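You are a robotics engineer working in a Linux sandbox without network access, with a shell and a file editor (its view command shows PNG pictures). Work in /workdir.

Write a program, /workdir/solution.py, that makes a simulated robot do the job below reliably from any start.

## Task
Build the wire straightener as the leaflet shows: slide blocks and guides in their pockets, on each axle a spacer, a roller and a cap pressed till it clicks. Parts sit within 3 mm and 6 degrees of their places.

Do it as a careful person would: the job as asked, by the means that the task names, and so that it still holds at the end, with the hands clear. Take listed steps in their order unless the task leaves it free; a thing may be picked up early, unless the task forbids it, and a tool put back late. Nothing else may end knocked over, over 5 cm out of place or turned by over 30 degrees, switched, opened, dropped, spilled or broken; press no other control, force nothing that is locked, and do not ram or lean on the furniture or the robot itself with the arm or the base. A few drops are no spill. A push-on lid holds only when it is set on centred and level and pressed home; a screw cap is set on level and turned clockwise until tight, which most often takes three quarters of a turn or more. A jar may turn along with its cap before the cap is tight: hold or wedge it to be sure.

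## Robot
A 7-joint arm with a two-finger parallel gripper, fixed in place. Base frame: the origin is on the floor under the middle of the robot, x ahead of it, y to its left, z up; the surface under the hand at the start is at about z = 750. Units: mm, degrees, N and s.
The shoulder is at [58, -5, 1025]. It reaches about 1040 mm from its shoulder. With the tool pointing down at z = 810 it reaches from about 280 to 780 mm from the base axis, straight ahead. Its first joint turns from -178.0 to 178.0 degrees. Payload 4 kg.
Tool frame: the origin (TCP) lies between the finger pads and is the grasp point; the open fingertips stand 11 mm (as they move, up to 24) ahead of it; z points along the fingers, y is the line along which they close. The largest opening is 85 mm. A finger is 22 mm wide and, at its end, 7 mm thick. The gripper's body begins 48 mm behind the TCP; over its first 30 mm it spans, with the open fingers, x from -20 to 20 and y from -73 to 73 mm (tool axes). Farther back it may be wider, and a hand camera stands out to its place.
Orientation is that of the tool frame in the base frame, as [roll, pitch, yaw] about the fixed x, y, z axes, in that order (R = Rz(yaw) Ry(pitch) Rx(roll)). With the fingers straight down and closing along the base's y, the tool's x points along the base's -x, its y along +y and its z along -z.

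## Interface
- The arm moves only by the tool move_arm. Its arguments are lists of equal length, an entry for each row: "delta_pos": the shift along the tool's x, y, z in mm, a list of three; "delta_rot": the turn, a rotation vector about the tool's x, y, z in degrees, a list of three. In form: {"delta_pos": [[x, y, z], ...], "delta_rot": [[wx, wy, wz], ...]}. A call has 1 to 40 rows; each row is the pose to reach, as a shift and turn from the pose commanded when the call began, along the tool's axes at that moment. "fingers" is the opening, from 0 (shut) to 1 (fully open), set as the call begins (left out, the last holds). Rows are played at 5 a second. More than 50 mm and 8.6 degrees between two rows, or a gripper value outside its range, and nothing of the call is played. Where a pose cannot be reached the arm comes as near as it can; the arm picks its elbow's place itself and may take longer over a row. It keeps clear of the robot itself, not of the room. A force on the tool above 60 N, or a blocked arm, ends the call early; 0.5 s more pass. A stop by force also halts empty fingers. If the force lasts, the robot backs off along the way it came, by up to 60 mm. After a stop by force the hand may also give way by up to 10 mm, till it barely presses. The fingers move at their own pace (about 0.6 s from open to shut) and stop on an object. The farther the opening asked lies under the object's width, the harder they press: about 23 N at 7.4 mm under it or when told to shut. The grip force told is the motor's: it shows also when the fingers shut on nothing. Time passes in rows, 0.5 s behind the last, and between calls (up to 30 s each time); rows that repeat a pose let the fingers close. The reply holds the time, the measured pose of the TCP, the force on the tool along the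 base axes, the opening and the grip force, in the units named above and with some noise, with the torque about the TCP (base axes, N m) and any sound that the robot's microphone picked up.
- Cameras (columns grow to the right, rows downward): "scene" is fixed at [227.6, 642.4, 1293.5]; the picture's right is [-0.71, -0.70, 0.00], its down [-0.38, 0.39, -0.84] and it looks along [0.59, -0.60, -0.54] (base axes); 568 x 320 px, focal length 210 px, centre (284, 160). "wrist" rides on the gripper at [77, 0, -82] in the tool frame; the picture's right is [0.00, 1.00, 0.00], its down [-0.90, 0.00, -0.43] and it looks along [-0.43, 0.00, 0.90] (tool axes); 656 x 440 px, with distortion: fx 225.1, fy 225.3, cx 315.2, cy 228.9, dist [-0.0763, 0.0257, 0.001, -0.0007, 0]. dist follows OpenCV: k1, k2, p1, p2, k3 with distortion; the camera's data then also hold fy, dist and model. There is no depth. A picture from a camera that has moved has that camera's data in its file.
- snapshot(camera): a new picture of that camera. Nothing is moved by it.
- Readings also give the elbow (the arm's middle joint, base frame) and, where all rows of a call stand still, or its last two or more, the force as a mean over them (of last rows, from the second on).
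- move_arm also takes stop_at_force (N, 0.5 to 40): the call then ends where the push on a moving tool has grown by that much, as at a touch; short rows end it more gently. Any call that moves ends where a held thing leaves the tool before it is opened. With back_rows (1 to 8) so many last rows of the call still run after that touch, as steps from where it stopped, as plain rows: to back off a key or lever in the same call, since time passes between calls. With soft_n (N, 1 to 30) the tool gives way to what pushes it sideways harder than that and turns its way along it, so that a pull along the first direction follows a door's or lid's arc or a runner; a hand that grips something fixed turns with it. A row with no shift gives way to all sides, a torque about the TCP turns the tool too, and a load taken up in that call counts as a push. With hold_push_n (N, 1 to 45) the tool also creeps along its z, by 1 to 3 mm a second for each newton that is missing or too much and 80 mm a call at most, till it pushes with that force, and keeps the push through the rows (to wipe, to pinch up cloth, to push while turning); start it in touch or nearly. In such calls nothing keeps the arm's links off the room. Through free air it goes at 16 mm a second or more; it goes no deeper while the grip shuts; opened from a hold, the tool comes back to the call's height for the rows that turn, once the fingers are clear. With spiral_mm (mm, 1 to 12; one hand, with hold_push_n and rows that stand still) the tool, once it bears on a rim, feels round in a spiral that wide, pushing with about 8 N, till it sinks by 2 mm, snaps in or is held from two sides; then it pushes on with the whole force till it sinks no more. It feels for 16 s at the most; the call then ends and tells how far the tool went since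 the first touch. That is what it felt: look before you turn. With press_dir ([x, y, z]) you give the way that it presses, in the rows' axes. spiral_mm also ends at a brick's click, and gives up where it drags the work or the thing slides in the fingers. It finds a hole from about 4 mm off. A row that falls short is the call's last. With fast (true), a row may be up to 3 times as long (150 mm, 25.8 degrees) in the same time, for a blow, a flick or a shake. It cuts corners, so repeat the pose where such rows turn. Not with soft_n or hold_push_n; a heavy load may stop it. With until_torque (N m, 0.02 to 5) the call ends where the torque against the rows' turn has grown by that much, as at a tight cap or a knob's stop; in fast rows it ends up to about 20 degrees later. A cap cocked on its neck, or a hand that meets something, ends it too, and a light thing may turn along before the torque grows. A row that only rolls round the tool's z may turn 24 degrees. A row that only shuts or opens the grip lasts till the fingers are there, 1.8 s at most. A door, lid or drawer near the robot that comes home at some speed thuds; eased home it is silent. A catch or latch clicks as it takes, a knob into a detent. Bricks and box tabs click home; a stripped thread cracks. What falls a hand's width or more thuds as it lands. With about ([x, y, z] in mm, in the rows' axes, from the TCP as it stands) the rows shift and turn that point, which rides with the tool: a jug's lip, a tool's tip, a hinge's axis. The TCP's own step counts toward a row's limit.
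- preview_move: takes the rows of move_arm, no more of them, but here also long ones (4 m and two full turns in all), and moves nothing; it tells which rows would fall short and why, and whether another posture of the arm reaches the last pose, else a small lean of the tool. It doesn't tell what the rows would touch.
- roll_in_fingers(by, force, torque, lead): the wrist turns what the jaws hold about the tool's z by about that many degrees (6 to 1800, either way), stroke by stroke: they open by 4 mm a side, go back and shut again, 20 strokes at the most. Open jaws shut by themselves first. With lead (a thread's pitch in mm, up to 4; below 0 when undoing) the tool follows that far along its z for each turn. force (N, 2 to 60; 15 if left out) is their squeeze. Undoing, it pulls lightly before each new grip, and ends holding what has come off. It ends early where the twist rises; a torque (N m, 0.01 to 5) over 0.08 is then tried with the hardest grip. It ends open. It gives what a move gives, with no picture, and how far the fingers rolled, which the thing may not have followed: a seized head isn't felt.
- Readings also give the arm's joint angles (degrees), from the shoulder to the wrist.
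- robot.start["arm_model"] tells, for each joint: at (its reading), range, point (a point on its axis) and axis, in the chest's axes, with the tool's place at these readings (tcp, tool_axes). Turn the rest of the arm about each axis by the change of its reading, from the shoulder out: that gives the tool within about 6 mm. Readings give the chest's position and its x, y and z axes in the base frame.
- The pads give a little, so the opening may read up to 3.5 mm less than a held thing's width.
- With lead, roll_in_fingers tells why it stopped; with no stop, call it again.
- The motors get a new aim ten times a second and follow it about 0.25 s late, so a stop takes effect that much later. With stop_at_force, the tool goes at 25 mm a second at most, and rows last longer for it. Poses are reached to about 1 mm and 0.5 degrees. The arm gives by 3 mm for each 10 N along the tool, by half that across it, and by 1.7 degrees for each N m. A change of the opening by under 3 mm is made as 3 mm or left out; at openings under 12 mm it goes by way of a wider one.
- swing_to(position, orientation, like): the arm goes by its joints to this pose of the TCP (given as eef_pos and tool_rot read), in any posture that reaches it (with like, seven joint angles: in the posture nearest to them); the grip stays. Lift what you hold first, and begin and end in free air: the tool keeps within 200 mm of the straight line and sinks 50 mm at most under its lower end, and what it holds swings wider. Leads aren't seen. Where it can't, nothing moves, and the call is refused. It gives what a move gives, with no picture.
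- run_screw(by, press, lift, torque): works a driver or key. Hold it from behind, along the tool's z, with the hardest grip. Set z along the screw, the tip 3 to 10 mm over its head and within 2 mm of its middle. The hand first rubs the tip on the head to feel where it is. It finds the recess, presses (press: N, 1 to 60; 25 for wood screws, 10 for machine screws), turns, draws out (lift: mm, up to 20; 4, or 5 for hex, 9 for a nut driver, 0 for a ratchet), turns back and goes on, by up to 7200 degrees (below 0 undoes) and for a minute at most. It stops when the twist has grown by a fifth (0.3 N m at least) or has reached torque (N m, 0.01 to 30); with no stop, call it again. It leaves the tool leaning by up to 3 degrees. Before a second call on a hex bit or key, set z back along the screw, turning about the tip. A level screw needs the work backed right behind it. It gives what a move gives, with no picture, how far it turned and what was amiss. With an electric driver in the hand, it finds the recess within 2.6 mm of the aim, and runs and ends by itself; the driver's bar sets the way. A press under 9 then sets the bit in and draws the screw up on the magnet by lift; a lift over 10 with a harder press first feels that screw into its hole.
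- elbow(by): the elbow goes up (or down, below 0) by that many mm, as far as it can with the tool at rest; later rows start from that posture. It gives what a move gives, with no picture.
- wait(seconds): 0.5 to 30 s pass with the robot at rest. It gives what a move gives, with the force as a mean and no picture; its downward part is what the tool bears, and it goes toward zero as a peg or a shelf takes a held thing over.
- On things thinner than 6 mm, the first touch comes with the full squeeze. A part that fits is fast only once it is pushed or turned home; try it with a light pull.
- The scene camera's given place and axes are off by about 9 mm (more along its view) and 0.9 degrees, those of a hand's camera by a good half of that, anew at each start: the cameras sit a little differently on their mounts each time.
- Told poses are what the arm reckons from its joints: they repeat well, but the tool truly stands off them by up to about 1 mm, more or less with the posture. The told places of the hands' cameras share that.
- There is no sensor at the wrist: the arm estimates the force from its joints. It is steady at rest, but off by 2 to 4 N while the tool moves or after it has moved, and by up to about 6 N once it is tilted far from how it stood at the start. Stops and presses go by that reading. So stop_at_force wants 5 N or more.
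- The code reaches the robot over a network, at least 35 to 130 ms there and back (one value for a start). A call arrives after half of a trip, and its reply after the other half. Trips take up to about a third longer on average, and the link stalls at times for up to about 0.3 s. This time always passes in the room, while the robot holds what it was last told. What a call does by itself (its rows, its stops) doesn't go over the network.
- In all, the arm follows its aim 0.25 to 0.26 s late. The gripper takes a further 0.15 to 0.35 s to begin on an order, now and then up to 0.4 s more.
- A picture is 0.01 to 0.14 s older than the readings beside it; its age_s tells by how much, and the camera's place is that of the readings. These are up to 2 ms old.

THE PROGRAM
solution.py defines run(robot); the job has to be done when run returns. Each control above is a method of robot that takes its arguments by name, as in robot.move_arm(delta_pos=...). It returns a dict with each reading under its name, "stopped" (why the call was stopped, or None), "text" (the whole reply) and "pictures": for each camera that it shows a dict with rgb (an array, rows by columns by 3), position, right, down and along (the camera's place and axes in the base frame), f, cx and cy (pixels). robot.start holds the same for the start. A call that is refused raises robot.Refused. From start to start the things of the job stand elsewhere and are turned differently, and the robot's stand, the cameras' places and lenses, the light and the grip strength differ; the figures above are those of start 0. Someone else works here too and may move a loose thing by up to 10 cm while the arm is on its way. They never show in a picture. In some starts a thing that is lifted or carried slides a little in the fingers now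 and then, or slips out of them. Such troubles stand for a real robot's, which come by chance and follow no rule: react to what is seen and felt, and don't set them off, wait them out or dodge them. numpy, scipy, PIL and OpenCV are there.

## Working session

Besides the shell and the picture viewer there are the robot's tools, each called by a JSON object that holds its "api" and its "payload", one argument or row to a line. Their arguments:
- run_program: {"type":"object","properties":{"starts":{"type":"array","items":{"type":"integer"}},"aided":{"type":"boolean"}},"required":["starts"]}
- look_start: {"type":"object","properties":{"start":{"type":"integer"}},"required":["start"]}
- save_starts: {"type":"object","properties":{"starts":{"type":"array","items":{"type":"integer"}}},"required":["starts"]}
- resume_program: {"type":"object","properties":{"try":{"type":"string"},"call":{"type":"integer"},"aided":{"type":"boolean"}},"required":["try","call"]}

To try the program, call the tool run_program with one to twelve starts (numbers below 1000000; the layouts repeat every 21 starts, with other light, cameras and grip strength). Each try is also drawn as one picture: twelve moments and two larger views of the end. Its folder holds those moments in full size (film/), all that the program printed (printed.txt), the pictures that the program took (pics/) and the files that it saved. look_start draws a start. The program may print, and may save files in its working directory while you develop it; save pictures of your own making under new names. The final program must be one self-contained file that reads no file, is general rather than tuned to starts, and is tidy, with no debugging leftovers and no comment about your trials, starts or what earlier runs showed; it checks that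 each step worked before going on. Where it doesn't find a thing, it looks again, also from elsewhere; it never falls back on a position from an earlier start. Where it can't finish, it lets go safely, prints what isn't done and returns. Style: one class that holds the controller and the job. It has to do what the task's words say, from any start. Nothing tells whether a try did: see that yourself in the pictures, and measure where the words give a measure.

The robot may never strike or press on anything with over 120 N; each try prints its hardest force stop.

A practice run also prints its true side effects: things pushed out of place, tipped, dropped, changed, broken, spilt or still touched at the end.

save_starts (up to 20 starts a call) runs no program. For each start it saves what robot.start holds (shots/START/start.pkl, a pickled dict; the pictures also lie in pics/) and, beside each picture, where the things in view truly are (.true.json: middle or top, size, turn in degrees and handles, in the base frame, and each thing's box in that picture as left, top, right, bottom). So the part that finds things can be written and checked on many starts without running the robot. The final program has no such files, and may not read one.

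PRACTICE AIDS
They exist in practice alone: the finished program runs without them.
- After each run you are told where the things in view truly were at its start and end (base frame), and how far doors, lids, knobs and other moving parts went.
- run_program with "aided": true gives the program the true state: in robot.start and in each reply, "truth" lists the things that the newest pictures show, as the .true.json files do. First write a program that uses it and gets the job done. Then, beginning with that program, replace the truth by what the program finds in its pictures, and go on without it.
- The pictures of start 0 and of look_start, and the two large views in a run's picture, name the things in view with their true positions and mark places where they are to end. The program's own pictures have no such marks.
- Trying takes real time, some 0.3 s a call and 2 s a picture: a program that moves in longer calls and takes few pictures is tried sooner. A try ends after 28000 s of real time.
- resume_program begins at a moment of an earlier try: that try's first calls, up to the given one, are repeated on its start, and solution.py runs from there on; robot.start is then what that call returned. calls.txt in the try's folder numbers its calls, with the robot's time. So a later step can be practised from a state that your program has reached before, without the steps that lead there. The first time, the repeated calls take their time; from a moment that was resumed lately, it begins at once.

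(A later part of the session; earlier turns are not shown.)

View /tmp/a.png

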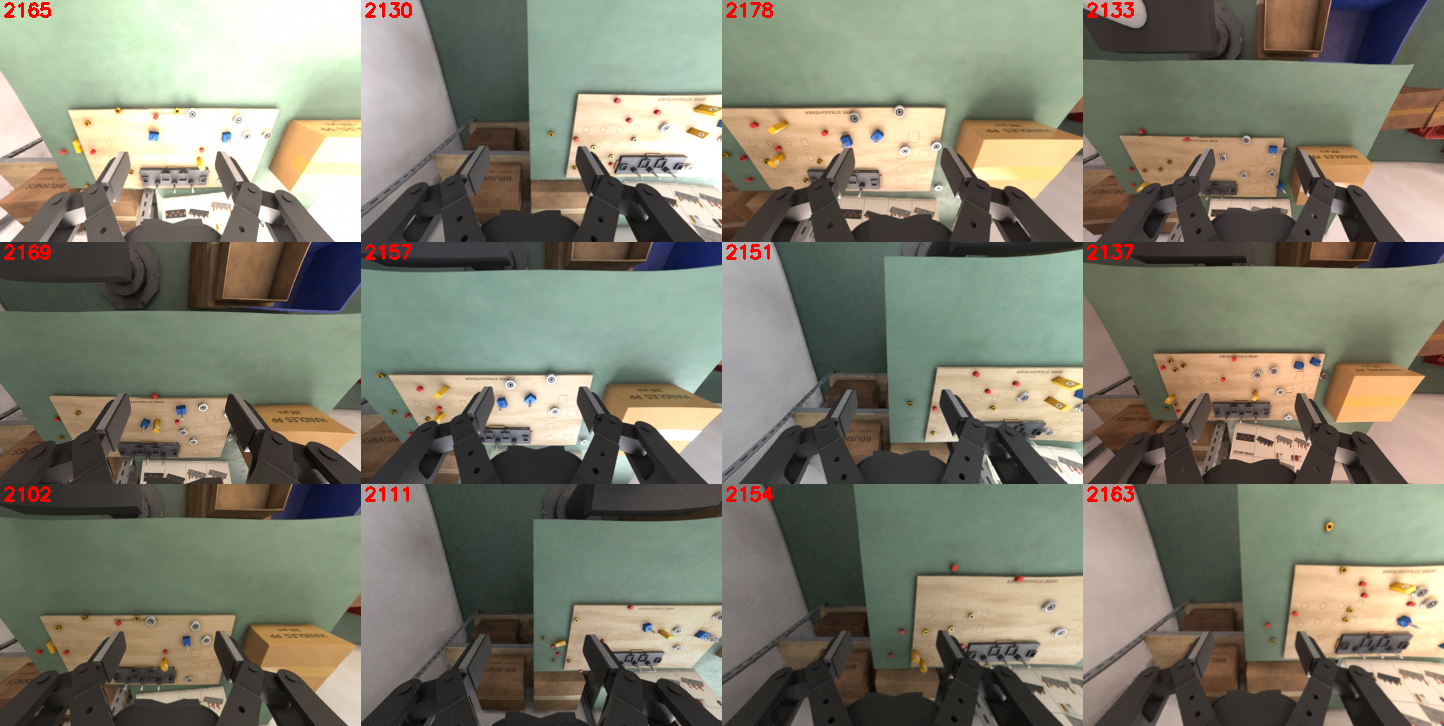

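{"api": "run_program", "payload": {
  "starts": [2165,2130,2178,2133,2169,2157,2137,2111,2154,185],
  "aided": true
}}

```text
start 2165: the program ran to its end; ended at 666 s after 457 calls; force stops 0; side effects: none; picture: runs/030_start2165/film.png
truly, at the start (base frame, mm): blue slide block middle [553.0, 351.0, 786.0], turned 95.0 degrees; blue slide block middle [547.0, 114.0, 786.0], turned 171.0 degrees; yellow wire guide middle [592.0, -162.0, 761.0], turned 88.0 degrees; yellow wire guide middle [651.0, 272.0, 784.0], turned 125.0 degrees; brass spacer middle [710.0, 13.0, 767.0], turned 176.0 degrees; grooved steel roller middle [550.0, 420.0, 768.0], turned 124.0 degrees; brass spacer middle [461.0, 13.0, 767.0], turned 96.0 degrees; grooved steel roller middle [762.0, 372.0, 768.0], turned -113.0 degrees; brass spacer middle [463.0, 188.0, 767.0], turned 93.0 degrees; grooved steel roller middle [548.0, 491.0, 768.0], turned 104.0 degrees; brass spacer middle [809.0, -204.0, 755.0], turned 79.0 degrees; grooved steel roller middle [472.0, 233.0, 768.0], turned -110.0 degrees; brass spacer middle [501.0, -96.0, 767.0], turned 15.0 degrees; grooved steel roller middle [492.0, 377.0, 768.0], turned 86.0 degrees; red axle cap middle [623.0, -237.0, 756.0], turned -74.0 degrees; red axle cap middle [784.0, -84.0, 768.0], turned -118.0 degrees
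truly, at the end (base frame, mm): blue slide block middle [553.0, 351.0, 786.0], turned 95.0 degrees; blue slide block middle [547.0, 114.0, 786.0], turned 171.0 degrees; yellow wire guide middle [592.0, -162.0, 761.0], turned 88.0 degrees; yellow wire guide middle [651.0, 272.0, 784.0], turned 125.0 degrees; grooved steel roller middle [550.0, 420.0, 768.0], turned 124.0 degrees; grooved steel roller middle [762.0, 372.0, 768.0], turned -113.0 degrees; grooved steel roller middle [548.0, 491.0, 768.0], turned 104.0 degrees; brass spacer middle [809.0, -204.0, 755.0], turned 79.0 degrees; grooved steel roller middle [472.0, 233.0, 768.0], turned -110.0 degrees; grooved steel roller middle [492.0, 377.0, 768.0], turned 86.0 degrees; red axle cap middle [623.0, -237.0, 756.0], turned -74.0 degrees; red axle cap middle [784.0, -84.0, 768.0], turned -118.0 degrees; red axle cap middle [613.0, -110.0, 768.0], turned 162.0 degrees; carton of handles middle [610.0, 690.0, 805.0], turned -90.0 degrees; straightener leaflet middle [963.0, 344.0, 883.0], turned -82.0 degrees; straightener bed middle [735.0, 180.0, 793.0], turned -90.0 degrees
setback: the board and the bed can't be made out
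setback: the board and the bed can't be made out
setback: the board and the bed can't be made out
setback: the board and the bed can't be made out
setback: the board and the bed can't be made out
setback: the board and the bed can't be made out
setback: the camera couldn't be calibrated
setback: the board and the bed can't be made out
setback: the board and the bed can't be made out
setback: the board and the bed can't be made out
setback: the board and the bed can't be made out
setback: the camera couldn't be calibrated
not done: the block at [-14.0, 33.0], the block at [-14.0, -33.0], the spacer at [14.0, 66.0], the spacer at [14.0, 0.0], the spacer at [14.0, -66.0], the spacer at [-14.0, 33.0], the spacer at [-14.0, -33.0], the roller at [14.0, 66.0], the roller at [14.0, 0.0], the roller at [14.0, -66.0], the roller at [-14.0, 33.0], the roller at [-14.0, -33.0], the cap at [14.0, 66.0], the cap at [14.0, 0.0], the cap at [14.0, -66.0], the cap at [-14.0, 33.0], the cap at [-14.0, -33.0], the guide at [0.0, 112.0], the guide at [0.0, -112.0]
sim 666s calls 457 pics 218 real 673s

start 2130: the program ran to its end; ended at 902 s after 522 calls; force stops 0; side effects: none; picture: runs/030_start2130/film.png
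truly, at the start (base frame, mm): blue slide block middle [549.0, 352.0, 786.0], turned -161.0 degrees; blue slide block middle [513.0, 488.0, 786.0], turned -155.0 degrees; yellow wire guide middle [500.0, 247.0, 784.0], turned -137.0 degrees; yellow wire guide middle [581.0, 270.0, 784.0], turned 73.0 degrees; brass spacer middle [601.0, -225.0, 755.0], turned -22.0 degrees; grooved steel roller middle [612.0, 390.0, 768.0], turned 168.0 degrees; brass spacer middle [617.0, 77.0, 767.0], turned 148.0 degrees; grooved steel roller middle [747.0, 351.0, 768.0], turned 147.0 degrees; brass spacer middle [650.0, -68.0, 767.0], turned 36.0 degrees; brass spacer middle [747.0, -124.0, 767.0], turned -27.0 degrees; brass spacer middle [693.0, 12.0, 767.0], turned 0.0 degrees; grooved steel roller middle [568.0, 169.0, 768.0], turned 35.0 degrees; red axle cap middle [731.0, 21.0, 768.0], turned -10.0 degrees; red axle cap middle [513.0, 119.0, 768.0], turned -78.0 degrees; red axle cap middle [477.0, -28.0, 768.0], turned 142.0 degrees; red axle cap middle [542.0, 32.0, 768.0], turned 121.0 degrees
truly, at the end (base frame, mm): blue slide block middle [721.0, 213.0, 800.0], turned 90.0 degrees; blue slide block middle [721.0, 147.0, 800.0], turned 90.0 degrees; yellow wire guide middle [736.0, 292.0, 798.0], turned -89.0 degrees; yellow wire guide middle [736.0, 68.0, 798.0], turned 90.0 degrees; grooved steel roller middle [751.0, 114.0, 810.0], turned 142.0 degrees; grooved steel roller middle [721.0, 213.0, 810.0], turned -166.0 degrees; grooved steel roller middle [750.0, 180.0, 810.0], turned 43.0 degrees; grooved steel roller middle [721.0, 147.0, 810.0], turned 85.0 degrees; grooved steel roller middle [750.0, 247.0, 810.0], turned 60.0 degrees; red axle cap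 middle [721.0, 213.0, 823.0], turned -46.0 degrees; red axle cap middle [721.0, 147.0, 823.0], turned -63.0 degrees; red axle cap middle [750.0, 246.0, 823.0], turned 103.0 degrees; red axle cap middle [750.0, 180.0, 823.0], turned 162.0 degrees; red axle cap middle [750.0, 114.0, 823.0], turned 14.0 degrees; straightener bed middle [736.0, 180.0, 793.0], turned -90.0 degrees; straightener kit board middle [635.0, 180.0, 759.0], turned -90.0 degrees
setback: the grip on the spacer is wrong
setback: a swing was cut short: the held thing left the tool; the commanded pose is now the measured one
the straightener is built
sim 902s calls 522 pics 106 real 1265s

start 2178: the program ran to its end; ended at 836 s after 494 calls; force stops 0; side effects: none; picture: runs/030_start2178/film.png
truly, at the start (base frame, mm): blue slide block middle [544.0, 264.0, 786.0], turned 47.0 degrees; blue slide block middle [561.0, 169.0, 786.0], turned -79.0 degrees; yellow wire guide middle [629.0, -74.0, 784.0], turned 88.0 degrees; yellow wire guide middle [507.0, -16.0, 784.0], turned 37.0 degrees; brass spacer middle [746.0, -27.0, 767.0], turned 176.0 degrees; grooved steel roller middle [598.0, 349.0, 768.0], turned -40.0 degrees; brass spacer middle [630.0, -278.0, 755.0], turned 160.0 degrees; grooved steel roller middle [794.0, 494.0, 756.0], turned -156.0 degrees; brass spacer middle [465.0, -231.0, 755.0], turned 63.0 degrees; grooved steel roller middle [468.0, 329.0, 768.0], turned 165.0 degrees; brass spacer middle [651.0, -138.0, 767.0], turned 71.0 degrees; grooved steel roller middle [581.0, 447.0, 768.0], turned 110.0 degrees; brass spacer middle [649.0, 56.0, 767.0], turned -176.0 degrees; grooved steel roller middle [487.0, 204.0, 768.0], turned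 -114.0 degrees; red axle cap middle [595.0, -70.0, 768.0], turned 26.0 degrees; red axle cap middle [646.0, -227.0, 756.0], turned -134.0 degrees
truly, at the end (base frame, mm): blue slide block middle [721.0, 97.0, 800.0], turned 90.0 degrees; blue slide block middle [721.0, 163.0, 800.0], turned -90.0 degrees; yellow wire guide middle [736.0, 18.0, 798.0], turned 91.0 degrees; yellow wire guide middle [735.0, 242.0, 798.0], turned 90.0 degrees; grooved steel roller middle [721.0, 163.0, 810.0], turned 6.0 degrees; grooved steel roller middle [721.0, 97.0, 810.0], turned -119.0 degrees; grooved steel roller middle [750.0, 196.0, 810.0], turned -176.0 degrees; grooved steel roller middle [750.0, 64.0, 810.0], turned 52.0 degrees; grooved steel roller middle [750.0, 130.0, 810.0], turned -97.0 degrees; red axle cap middle [750.0, 130.0, 823.0], turned 23.0 degrees; red axle cap middle [721.0, 97.0, 823.0], turned 16.0 degrees; red axle cap middle [721.0, 163.0, 823.0], turned -124.0 degrees; red axle cap middle [750.0, 196.0, 823.0], turned -77.0 degrees; red axle cap middle [750.0, 64.0, 823.0], turned 164.0 degrees; straightener bed middle [735.0, 130.0, 793.0], turned -90.0 degrees; straightener kit board middle [635.0, 130.0, 759.0], turned -90.0 degrees
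the straightener is built
sim 836s calls 494 pics 99 real 1176s

start 2133: the program ran to its end; ended at 894 s after 524 calls; force stops 0; side effects: none; picture: runs/030_start2133/film.png
truly, at the start (base frame, mm): blue slide block middle [722.0, 478.0, 780.0], turned -129.0 degrees; blue slide block middle [503.0, 419.0, 786.0], turned -3.0 degrees; yellow wire guide middle [728.0, -191.0, 784.0], turned -40.0 degrees; brass spacer middle [638.0, -161.0, 767.0], turned -18.0 degrees; grooved steel roller middle [645.0, 301.0, 768.0], turned 40.0 degrees; grooved steel roller middle [635.0, 424.0, 768.0], turned 38.0 degrees; brass spacer middle [581.0, -24.0, 767.0], turned 17.0 degrees; grooved steel roller middle [517.0, 470.0, 763.0], turned -171.0 degrees; grooved steel roller middle [549.0, 216.0, 768.0], turned 176.0 degrees; brass spacer middle [627.0, -79.0, 767.0], turned 40.0 degrees; grooved steel roller middle [461.0, 315.0, 768.0], turned -129.0 degrees; red axle cap middle [752.0, -278.0, 756.0], turned 5.0 degrees; red axle cap middle [644.0, -239.0, 756.0], turned -80.0 degrees; red axle cap middle [438.0, -102.0, 756.0], turned -157.0 degrees; red axle cap middle [464.0, 84.0, 768.0], turned 104.0 degrees
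truly, at the end (base frame, mm): blue slide block middle [721.0, 97.0, 800.0], turned -90.0 degrees; blue slide block middle [721.0, 163.0, 800.0], turned -90.0 degrees; yellow wire guide middle [736.0, 18.0, 798.0], turned 90.0 degrees; yellow wire guide middle [736.0, 242.0, 798.0], turned -90.0 degrees; grooved steel roller middle [750.0, 64.0, 810.0], turned 23.0 degrees; grooved steel roller middle [721.0, 164.0, 810.0], turned 89.0 degrees; grooved steel roller middle [722.0, 98.0, 810.0], turned 77.0 degrees; grooved steel roller middle [750.0, 130.0, 810.0], turned 143.0 degrees; grooved steel roller middle [750.0, 196.0, 810.0], turned -122.0 degrees; red axle cap middle [721.0, 97.0, 823.0], turned 55.0 degrees; red axle cap middle [721.0, 163.0, 823.0], turned -22.0 degrees; red axle cap middle [750.0, 64.0, 823.0], turned 66.0 degrees; red axle cap middle [750.0, 130.0, 823.0], turned -174.0 degrees; red axle cap middle [750.0, 196.0, 823.0], turned 68.0 degrees; straightener bed middle [735.0, 130.0, 793.0], turned -90.0 degrees; straightener kit board middle [635.0, 130.0, 759.0], turned -90.0 degrees
setback: there is no way there
the straightener is built
sim 894s calls 524 pics 104 real 1235s

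start 2169: the program ran to its end; ended at 882 s after 486 calls; force stops 0; side effects: none; picture: runs/030_start2169/film.png
truly, at the start (base frame, mm): blue slide block middle [618.0, 232.0, 786.0], turned 59.0 degrees; blue slide block middle [549.0, 363.0, 786.0], turned -170.0 degrees; yellow wire guide middle [771.0, -23.0, 784.0], turned -62.0 degrees; yellow wire guide middle [611.0, 277.0, 784.0], turned 144.0 degrees; grooved steel roller middle [665.0, 374.0, 768.0], turned -12.0 degrees; grooved steel roller middle [711.0, 576.0, 762.0], turned -144.0 degrees; brass spacer middle [576.0, -13.0, 767.0], turned 62.0 degrees; grooved steel roller middle [537.0, 436.0, 768.0], turned -40.0 degrees; brass spacer middle [737.0, -154.0, 755.0], turned 59.0 degrees; grooved steel roller middle [569.0, 532.0, 768.0], turned 1.0 degrees; grooved steel roller middle [723.0, 419.0, 768.0], turned -147.0 degrees; red axle cap middle [501.0, 273.0, 758.0], turned 93.0 degrees; red axle cap middle [612.0, 350.0, 768.0], turned 33.0 degrees; red axle cap middle [623.0, -122.0, 756.0], turned -108.0 degrees
truly, at the end (base frame, mm): blue slide block middle [772.0, 198.0, 800.0], turned -90.0 degrees; blue slide block middle [772.0, 264.0, 800.0], turned 90.0 degrees; yellow wire guide middle [786.0, 342.0, 798.0], turned -90.0 degrees; yellow wire guide middle [786.0, 119.0, 798.0], turned 90.0 degrees; grooved steel roller middle [800.0, 164.0, 810.0], turned -43.0 degrees; grooved steel roller middle [772.0, 198.0, 810.0], turned -30.0 degrees; grooved steel roller middle [801.0, 296.0, 810.0], turned -67.0 degrees; grooved steel roller middle [771.0, 264.0, 810.0], turned -66.0 degrees; grooved steel roller middle [801.0, 231.0, 810.0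], turned -173.0 degrees; red axle cap middle [772.0, 198.0, 823.0], turned 83.0 degrees; red axle cap middle [800.0, 296.0, 823.0], turned 3.0 degrees; red axle cap middle [800.0, 230.0, 823.0], turned -24.0 degrees; red axle cap middle [772.0, 264.0, 823.0], turned 11.0 degrees; red axle cap middle [800.0, 164.0, 823.0], turned -39.0 degrees; straightener bed middle [786.0, 230.0, 793.0], turned -90.0 degrees; straightener kit board middle [685.0, 230.0, 759.0], turned -90.0 degrees
the straightener is built
sim 882s calls 486 pics 104 real 1297s

start 2157: the program ran to its end; ended at 1144 s after 616 calls; force stops 0; side effects: none; picture: runs/030_start2157/film.png
truly, at the start (base frame, mm): blue slide block middle [544.0, 264.0, 786.0], turned 47.0 degrees; blue slide block middle [561.0, 169.0, 786.0], turned -79.0 degrees; yellow wire guide middle [629.0, -74.0, 784.0], turned 88.0 degrees; yellow wire guide middle [507.0, -16.0, 784.0], turned 37.0 degrees; brass spacer middle [746.0, -27.0, 767.0], turned 176.0 degrees; grooved steel roller middle [598.0, 349.0, 768.0], turned -40.0 degrees; brass spacer middle [630.0, -278.0, 755.0], turned 160.0 degrees; grooved steel roller middle [794.0, 494.0, 756.0], turned -156.0 degrees; brass spacer middle [465.0, -231.0, 755.0], turned 63.0 degrees; grooved steel roller middle [468.0, 329.0, 768.0], turned 165.0 degrees; brass spacer middle [651.0, -138.0, 767.0], turned 71.0 degrees; grooved steel roller middle [487.0, 204.0, 768.0], turned -114.0 degrees; red axle cap middle [595.0, -70.0, 768.0], turned 26.0 degrees; red axle cap middle [646.0, -227.0, 756.0], turned -134.0 degrees; red axle cap middle [757.0, -266.0, 756.0], turned -180.0 degrees; red axle cap middle [509.0, -107.0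, 768.0], turned -70.0 degrees
truly, at the end (base frame, mm): blue slide block middle [721.0, 97.0, 800.0], turned 90.0 degrees; blue slide block middle [721.0, 163.0, 800.0], turned -90.0 degrees; yellow wire guide middle [736.0, 18.0, 798.0], turned 90.0 degrees; yellow wire guide middle [736.0, 242.0, 798.0], turned 90.0 degrees; grooved steel roller middle [750.0, 64.0, 810.0], turned -79.0 degrees; grooved steel roller middle [722.0, 97.0, 810.0], turned -180.0 degrees; grooved steel roller middle [750.0, 196.0, 810.0], turned -177.0 degrees; grooved steel roller middle [722.0, 163.0, 810.0], turned 138.0 degrees; grooved steel roller middle [750.0, 130.0, 810.0], turned -160.0 degrees; red axle cap middle [750.0, 130.0, 823.0], turned 61.0 degrees; red axle cap middle [721.0, 97.0, 823.0], turned -106.0 degrees; red axle cap middle [750.0, 64.0, 823.0], turned -139.0 degrees; red axle cap middle [721.0, 163.0, 823.0], turned 82.0 degrees; red axle cap middle [750.0, 196.0, 823.0], turned 99.0 degrees; straightener bed middle [735.0, 130.0, 793.0], turned -90.0 degrees; straightener kit board middle [635.0, 130.0, 759.0], turned -90.0 degrees
setback: a swing was cut short: the held thing left the tool; the commanded pose is now the measured one
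setback: a swing was cut short: the held thing left the tool; the commanded pose is now the measured one
setback: a swing was cut short: the held thing left the tool; the commanded pose is now the measured one
setback: a swing was cut short: the held thing left the tool; the commanded pose is now the measured one
the straightener is built
sim 1144s calls 616 pics 126 real 1489s

start 2137: the program ran to its end; ended at 774 s after 458 calls; force stops 0; side effects: none; picture: runs/030_start2137/film.png
truly, at the start (base frame, mm): blue slide block middle [505.0, 411.0, 786.0], turned 168.0 degrees; blue slide block middle [489.0, 472.0, 786.0], turned -22.0 degrees; yellow wire guide middle [635.0, 242.0, 784.0], turned -136.0 degrees; yellow wire guide middle [660.0, -127.0, 784.0], turned 154.0 degrees; brass spacer middle [525.0, -75.0, 767.0], turned 132.0 degrees; grooved steel roller middle [630.0, 350.0, 768.0], turned -26.0 degrees; brass spacer middle [507.0, -37.0, 767.0], turned -32.0 degrees; grooved steel roller middle [562.0, 531.0, 756.0], turned 59.0 degrees; brass spacer middle [748.0, -195.0, 755.0], turned 22.0 degrees; grooved steel roller middle [782.0, 404.0, 768.0], turned -108.0 degrees; brass spacer middle [706.0, -126.0, 767.0], turned 99.0 degrees; grooved steel roller middle [529.0, 316.0, 768.0], turned -59.0 degrees; brass spacer middle [487.0, -84.0, 767.0], turned -107.0 degrees; grooved steel roller middle [546.0, 252.0, 768.0], turned -105.0 degrees; red axle cap middle [749.0, -129.0, 768.0], turned 35.0 degrees; red axle cap middle [480.0, 165.0, 768.0], turned 84.0 degrees
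truly, at the end (base frame, mm): blue slide block middle [721.0, 214.0, 800.0], turned 90.0 degrees; blue slide block middle [721.0, 147.0, 800.0], turned -90.0 degrees; yellow wire guide middle [735.0, 292.0, 798.0], turned -90.0 degrees; yellow wire guide middle [736.0, 68.0, 798.0], turned 89.0 degrees; grooved steel roller middle [721.0, 214.0, 810.0], turned 20.0 degrees; grooved steel roller middle [750.0, 114.0, 810.0], turned 3.0 degrees; grooved steel roller middle [722.0, 147.0, 810.0], turned -55.0 degrees; grooved steel roller middle [750.0, 247.0, 810.0], turned -71.0 degrees; grooved steel roller middle [750.0, 180.0, 810.0], turned -98.0 degrees; red axle cap middle [721.0, 147.0, 823.0], turned -115.0 degrees; red axle cap middle [721.0, 214.0, 823.0], turned 78.0 degrees; red axle cap middle [750.0, 114.0, 823.0], turned 47.0 degrees; red axle cap middle [750.0, 180.0, 823.0], turned 61.0 degrees; red axle cap middle [750.0, 246.0, 823.0], turned 33.0 degrees; straightener bed middle [736.0, 180.0, 793.0], turned -90.0 degrees; straightener kit board middle [635.0, 180.0, 759.0], turned -90.0 degrees
the straightener is built
sim 774s calls 458 pics 92 real 1168s

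start 2111: the program ran to its end; ended at 962 s after 528 calls; force stops 0; side effects: none; picture: runs/030_start2111/film.png
truly, at the start (base frame, mm): blue slide block middle [554.0, 170.0, 786.0], turned 111.0 degrees; blue slide block middle [590.0, 419.0, 786.0], turned 77.0 degrees; yellow wire guide middle [579.0, 248.0, 784.0], turned -4.0 degrees; yellow wire guide middle [640.0, -184.0, 758.0], turned 16.0 degrees; brass spacer middle [617.0, -259.0, 755.0], turned 154.0 degrees; grooved steel roller middle [611.0, 469.0, 768.0], turned -73.0 degrees; brass spacer middle [520.0, -135.0, 767.0], turned 130.0 degrees; grooved steel roller middle [571.0, 310.0, 768.0], turned -92.0 degrees; grooved steel roller middle [501.0, 427.0, 768.0], turned -65.0 degrees; brass spacer middle [753.0, -204.0, 755.0], turned -5.0 degrees; grooved steel roller middle [668.0, 362.0, 768.0], turned 104.0 degrees; brass spacer middle [739.0, -136.0, 767.0], turned -143.0 degrees; grooved steel roller middle [532.0, 509.0, 768.0], turned 23.0 degrees; red axle cap middle [658.0, -214.0, 756.0], turned 125.0 degrees; red axle cap middle [623.0, -4.0, 768.0], turned 96.0 degrees; red axle cap middle [823.0, -61.0, 756.0], turned -12.0 degrees
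truly, at the end (base frame, mm): blue slide block middle [721.0, 213.0, 800.0], turned 90.0 degrees; blue slide block middle [721.0, 147.0, 800.0], turned 90.0 degrees; yellow wire guide middle [736.0, 292.0, 798.0], turned -90.0 degrees; yellow wire guide middle [736.0, 68.0, 798.0], turned -91.0 degrees; grooved steel roller middle [721.0, 147.0, 810.0], turned -38.0 degrees; grooved steel roller middle [750.0, 181.0, 810.0], turned -127.0 degrees; grooved steel roller middle [750.0, 115.0, 810.0], turned -114.0 degrees; grooved steel roller middle [722.0, 214.0, 810.0], turned 159.0 degrees; grooved steel roller middle [750.0, 246.0, 810.0], turned -21.0 degrees; red axle cap middle [721.0, 147.0, 823.0], turned -151.0 degrees; red axle cap middle [750.0, 180.0, 823.0], turned 86.0 degrees; red axle cap middle [721.0, 213.0, 823.0], turned -103.0 degrees; red axle cap middle [750.0, 246.0, 823.0], turned 67.0 degrees; red axle cap middle [750.0, 114.0, 823.0], turned -135.0 degrees; straightener bed middle [735.0, 180.0, 793.0], turned -90.0 degrees; straightener kit board middle [635.0, 180.0, 759.0], turned -90.0 degrees
the straightener is built
sim 962s calls 528 pics 103 real 1388s

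start 2154: the program ran to its end; ended at 1018 s after 576 calls; force stops 0; side effects: none; picture: runs/030_start2154/film.png
truly, at the start (base frame, mm): blue slide block middle [722.0, 478.0, 780.0], turned -129.0 degrees; blue slide block middle [503.0, 419.0, 786.0], turned -3.0 degrees; yellow wire guide middle [776.0, -161.0, 784.0], turned 140.0 degrees; yellow wire guide middle [728.0, -191.0, 784.0], turned -40.0 degrees; brass spacer middle [638.0, -161.0, 767.0], turned -18.0 degrees; grooved steel roller middle [645.0, 301.0, 768.0], turned 40.0 degrees; brass spacer middle [803.0, 108.0, 767.0], turned -82.0 degrees; grooved steel roller middle [635.0, 424.0, 768.0], turned 38.0 degrees; brass spacer middle [581.0, -24.0, 767.0], turned 17.0 degrees; grooved steel roller middle [517.0, 470.0, 763.0], turned -171.0 degrees; grooved steel roller middle [549.0, 216.0, 768.0], turned 176.0 degrees; brass spacer middle [627.0, -79.0, 767.0], turned 40.0 degrees; grooved steel roller middle [461.0, 315.0, 768.0], turned -129.0 degrees; red axle cap middle [752.0, -278.0, 756.0], turned 5.0 degrees; red axle cap middle [644.0, -239.0, 756.0], turned -80.0 degrees; red axle cap middle [701.0, -25.0, 768.0], turned 92.0 degrees
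truly, at the end (base frame, mm): blue slide block middle [721.0, 97.0, 800.0], turned -90.0 degrees; blue slide block middle [720.0, 163.0, 800.0], turned -90.0 degrees; yellow wire guide middle [735.0, 18.0, 798.0], turned 90.0 degrees; yellow wire guide middle [735.0, 242.0, 798.0], turned -90.0 degrees; grooved steel roller middle [749.0, 64.0, 810.0], turned 9.0 degrees; grooved steel roller middle [720.0, 162.0, 810.0], turned 75.0 degrees; grooved steel roller middle [720.0, 97.0, 810.0], turned 81.0 degrees; grooved steel roller middle [749.0, 130.0, 810.0], turned -171.0 degrees; grooved steel roller middle [749.0, 196.0, 810.0], turned -112.0 degrees; red axle cap middle [721.0, 97.0, 823.0], turned 62.0 degrees; red axle cap middle [720.0, 163.0, 823.0], turned -21.0 degrees; red axle cap middle [749.0, 64.0, 823.0], turned 64.0 degrees; red axle cap middle [750.0, 130.0, 823.0], turned -169.0 degrees; red axle cap middle [750.0, 196.0, 823.0], turned 143.0 degrees; straightener bed middle [735.0, 130.0, 793.0], turned -90.0 degrees; straightener kit board middle [635.0, 130.0, 759.0], turned -90.0 degrees
setback: the block isn't where it was
setback: a swing was cut short: the held thing left the tool; the commanded pose is now the measured one
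the straightener is built
sim 1018s calls 576 pics 124 real 1480s

start 185: the program ran to its end; ended at 1037 s after 565 calls; force stops 0; side effects: none; picture: runs/030_start185/film.png
truly, at the start (base frame, mm): blue slide block middle [711.0, 582.0, 779.0], turned 21.0 degrees; blue slide block middle [574.0, 443.0, 786.0], turned 56.0 degrees; yellow wire guide middle [589.0, 155.0, 784.0], turned -36.0 degrees; yellow wire guide middle [630.0, -119.0, 772.0], turned -70.0 degrees; brass spacer middle [617.0, -39.0, 767.0], turned 103.0 degrees; grooved steel roller middle [499.0, 484.0, 768.0], turned 47.0 degrees; brass spacer middle [769.0, 24.0, 767.0], turned -17.0 degrees; grooved steel roller middle [511.0, 545.0, 768.0], turned -99.0 degrees; brass spacer middle [673.0, -95.0, 767.0], turned -21.0 degrees; grooved steel roller middle [475.0, 408.0, 768.0], turned 134.0 degrees; brass spacer middle [512.0, 119.0, 767.0], turned -141.0 degrees; grooved steel roller middle [543.0, 306.0, 768.0], turned 47.0 degrees; brass spacer middle [689.0, -55.0, 767.0], turned -136.0 degrees; grooved steel roller middle [764.0, 468.0, 768.0], turned -47.0 degrees; red axle cap middle [802.0, 75.0, 768.0], turned -85.0 degrees; red axle cap middle [431.0, 201.0, 758.0], turned -135.0 degrees
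truly, at the end (base frame, mm): blue slide block middle [721.0, 197.0, 800.0], turned 90.0 degrees; blue slide block middle [721.0, 263.0, 800.0], turned 90.0 degrees; yellow wire guide middle [735.0, 342.0, 798.0], turned -90.0 degrees; yellow wire guide middle [736.0, 118.0, 798.0], turned -90.0 degrees; grooved steel roller middle [721.0, 264.0, 810.0], turned 68.0 degrees; grooved steel roller middle [750.0, 164.0, 810.0], turned -156.0 degrees; grooved steel roller middle [750.0, 296.0, 810.0], turned 108.0 degrees; grooved steel roller middle [749.0, 230.0, 810.0], turned 25.0 degrees; grooved steel roller middle [721.0, 198.0, 810.0], turned 4.0 degrees; red axle cap middle [750.0, 230.0, 823.0], turned 33.0 degrees; red axle cap middle [721.0, 263.0, 823.0], turned -135.0 degrees; red axle cap middle [750.0, 296.0, 823.0], turned 126.0 degrees; red axle cap middle [750.0, 164.0, 823.0], turned -169.0 degrees; red axle cap middle [721.0, 197.0, 823.0], turned 85.0 degrees; straightener bed middle [735.0, 230.0, 793.0], turned -90.0 degrees; straightener kit board middle [635.0, 230.0, 759.0], turned -90.0 degrees
setback: a swing was cut short: the held thing left the tool; the commanded pose is now the measured one
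setback: a swing was cut short: the held thing left the tool; the commanded pose is now the measured one
the straightener is built
sim 1036s calls 565 pics 121 real 1416s
```

```bash
cd /workdir; ls; ls runs | tail -20; wc -l src/*.py; cat dev/mk.sh; grep -n "fit board\|fit bed\|calib\|setback" runs/030_start2165/log.txt | head -60
```

```text
__pycache__
dev
pics
runs
shots
solution.py
src
start0
024_start182
024_start183
024_start184
024_start185
024_start186
024_start187
024_start5001
024_start5002
024_start5003
024_start5004
030_start185
030_start2111
030_start2130
030_start2133
030_start2137
030_start2154
030_start2157
030_start2165
030_start2169
030_start2178
  124 src/0_head.py
   30 src/1_init.py
  263 src/2_arm.py
  179 src/3_camera.py
  147 src/4_shapes.py
  280 src/5_find.py
  145 src/6_plan.py
  327 src/7_job.py
 1495 total
#!/bin/bash
cd /workdir
if [ "$1" = final ]; then cat src/[0-9]_*.py > solution.py; else cat src/[0-9]_*.py dev/tail.py > solution.py; fi
python -m py_compile solution.py && wc -l solution.py
2:  40.7 r52 #36 p18  fit board n15 d[ 2.3  6.9 -8.4] r[-0.1  0.3  0.1] m0.62
3:  40.7 r52 #36 p18  fit board n15 d[31.4  4.5 -2.3] r[-0.9 -0.  -0.2] m0.73
4:  40.7 r52 #36 p18  fit board n15 d[ 2.3 17.6 -4.9] r[0.  1.4 0.1] m0.79
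5:  40.7 r52 #36 p18  fit board n15 d[  2.3 -28.   -8.5] r[-0.1  0.3  0.1] m0.61
6:  40.7 r52 #36 p18  fit board n15 d[ 1.6  6.5 -1.4] r[-1.5  0.2  0.1] m0.88
7:  40.7 r52 #36 p18  fit board n15 d[28.9 36.   0.2] r[-0.9  0.1 -0.1] m0.79
8:  40.7 r52 #36 p18  fit board n15 d[ 29.4 -26.3  -0.8] r[ 1.4 -0.5  0.7] m0.80
9:  40.7 r52 #36 p18  fit board n15 d[ 4.7 11.5 -0.4] r[ 0.5 -0.2 -7.8] m0.96
10:  40.7 r52 #36 p18  fit board n15 d[-28.2 -29.8  -2. ] r[ 2.1  0.6 -0.8] m0.84
11:  40.7 r52 #36 p18  fit board n15 d[ 4.7  6.4 -2.5] r[-1.   0.9  0.5] m0.89
12:  40.7 r52 #36 p18  fit board n15 d[ 2.1 -8.9 -4.5] r[-0.6  0.9 -0. ] m0.82
13:  40.7 r52 #36 p18  fit board n15 d[  2.2 -23.5  -4.7] r[-0.1  1.6  0.1] m0.78
14:  40.7 r53 #36 p18  fit board n15 d[18.5  5.5 -1.1] r[-1.4 -0.4 -0.5] m0.90
15:  40.7 r53 #36 p18  fit board n15 d[-1.6 20.2  0.3] r[ 0.8 -0.  -0.2] m0.95
16:  40.7 r53 #36 p18  fit board n15 d[ -4.4 -28.7  -1.2] r[2.  0.2 0.1] m0.90
17:  40.7 r53 #36 p18  fit board n15 d[29.1  6.9 -0.3] r[-0.8 -0.2  0.1] m0.88
18:  40.7 r53 #36 p18  fit board n15 d[ 28.  -16.6  -0.4] r[-0.5  0.   0.2] m0.87
19:  40.7 r53 #36 p18  fit board n15 d[-18.2  -4.1   0. ] r[-0.3  0.1  0.6] m0.99
20:  40.7 r53 #36 p18  fit board n15 d[  3.5 -35.8   1. ] r[-0.9  1.  -1.9] m0.98
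21:  40.7 r53 #36 p18  fit board n15 d[17.   5.  -0.1] r[-0.   0.1 -4.9] m0.98
22:  40.7 r53 #36 p18  fit board n15 d[ 22.3 -28.3  -1.1] r[ 2.1 -0.1  0.4] m0.93
23:  40.7 r53 #36 p18  fit board n15 d[ 8. -3. -0.] r[ 0.  -0.  -1.9] m0.99
24:  40.7 r53 #36 p18  fit board n15 d[ -0.8 -17.4  -0. ] r[-0.  -0.   0.4] m0.99
25:  40.7 r53 #36 p18  fit board n15 d[30.2 -6.3  0. ] r[ 0.1 -0.  -0.3] m0.99
26:  40.7 r54 #36 p18  fit board n15 d[ 26.7 -10.6   0. ] r[-0.1 -0.   3.2] m0.98
56: 100.2 r118 #76 p37  fit board n15 d[10.9 11.2 -7.8] r[-0.3  0.   1.9] m0.63
57: 100.2 r118 #76 p37  fit board n15 d[29.   6.  -0.8] r[-1.2 -1.   0. ] m0.85
58: 100.2 r118 #76 p37  fit board n15 d[11.9 14.1 -3.6] r[0.2 1.4 2.1] m0.79
59: 100.2 r118 #76 p37  fit board n15 d[  9.7 -23.8  -7.7] r[-0.3  0.   1.9] m0.63
60: 100.2 r118 #76 p37  fit board n15 d[-24.   12.4  -7.9] r[-0.2  0.1  1.9] m0.63
61: 100.2 r118 #76 p37  fit board n15 d[10.9 28.2  0.5] r[ 0.4 -0.4 -2.2] m0.96
62: 100.2 r118 #76 p37  fit board n15 d[ 23.2 -27.8  -2. ] r[ 1.7  0.8 -0.2] m0.92
63: 100.2 r118 #76 p37  fit board n15 d[-22.6   9.6  -4.6] r[-0.2  1.1  1.9] m0.80
64: 100.2 r118 #76 p37  fit board n15 d[-25.3 -22.7  -7.6] r[-0.3  0.   1.9] m0.64
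65: 100.2 r118 #76 p37  fit board n15 d[ 6.5  9.1 -1.8] r[-1.4  0.8  2.5] m0.89
66: 100.2 r118 #76 p37  fit board n15 d[12.7 -8.2 -3.4] r[0.4 1.2 2.3] m0.82
67: 100.2 r118 #76 p37  fit board n15 d[  7.7 -20.4  -3.5] r[-0.7  1.   1.6] m0.80
68: 100.2 r119 #76 p37  fit board n15 d[23.8 13.7 -1.2] r[-1.7 -0.3  1.7] m0.90
69: 100.2 r119 #76 p37  fit board n15 d[11.1 26.4 -0.3] r[-0.1 -0.1 -1.9] m0.98
70: 100.2 r119 #76 p37  fit board n15 d[  1.3 -27.4  -1.2] r[1.6 0.2 0.7] m0.94
71: 100.2 r119 #76 p37  fit board n15 d[11.1 -5.2  0. ] r[ 0.2 -0.1 -2.5] m0.99
72: 100.2 r119 #76 p37  fit board n15 d[ 11.5 -20.7  -0.2] r[-0.8  0.3 -4.3] m0.98
73: 100.2 r119 #76 p37  fit board n15 d[-21.8  -6.4  -3.5] r[0.1 1.2 2.2] m0.82
74: 100.2 r119 #76 p37  fit board n15 d[-26.1 -18.   -4.6] r[-0.   1.3  2. ] m0.79
75: 100.2 r119 #76 p37  fit board n15 d[24.6 12.1 -0.1] r[-0.2  0.  -6.2] m0.98
76: 100.2 r119 #76 p37  fit board n15 d[ 13.2 -22.5  -0.9] r[ 1.9 -0.1  2.1] m0.94
77: 100.2 r119 #76 p37  fit board n15 d[ 9.4 -5.7 -0. ] r[ 0.  -0.  -1.6] m0.99
78: 100.2 r119 #76 p37  fit board n15 d[  8.3 -23.5   0.1] r[0.1 0.  0.1] m0.99
79: 100.2 r119 #76 p37  fit board n15 d[13.  -5.6 -0. ] r[-0.   0.  -2.3] m0.99
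80: 100.2 r119 #76 p37  fit board n15 d[ 24.1 -13.2   0.1] r[0.1 0.  0.3] m0.99
135: 152.9 r172 #113 p55  fit board n15 d[ 3.4 10.6 -7.1] r[-0.1  0.5 -0. ] m0.70
136: 152.9 r172 #113 p55  fit board n15 d[32.8  9.8 -2.4] r[-1.  -0.  -0.6] m0.76
137: 152.9 r173 #113 p55  fit board n15 d[ 2.1  4.5 -3. ] r[0.7 1.  0.3] m0.81
138: 152.9 r173 #113 p55  fit board n15 d[  3.2 -24.9  -7.1] r[-0.1  0.4 -0. ] m0.68
139: 152.9 r173 #113 p55  fit board n15 d[-31.7  10.5  -7. ] r[-0.1  0.5 -0. ] m0.70
140: 152.9 r173 #113 p55  fit board n15 d[29.  17.5 -0.5] r[-0.7 -0.1 -0.9] m0.89
141: 152.9 r173 #113 p55  fit board n15 d[ 31.1 -24.1  -2.8] r[ 0.3 -0.7  0.4] m0.81
142: 152.9 r173 #113 p55  fit board n15 d[-24.8  -6.   -1.2] r[ 1.3 -0.3 -1.8] m0.95
143: 152.9 r173 #113 p55  fit board n15 d[-31.3 -24.2  -6.9] r[0.1 0.7 0. ] m0.72
144: 152.9 r173 #113 p55  fit board n15 d[ 8.5 11.3 -2.9] r[-1.1  0.9  0.5] m0.89
```

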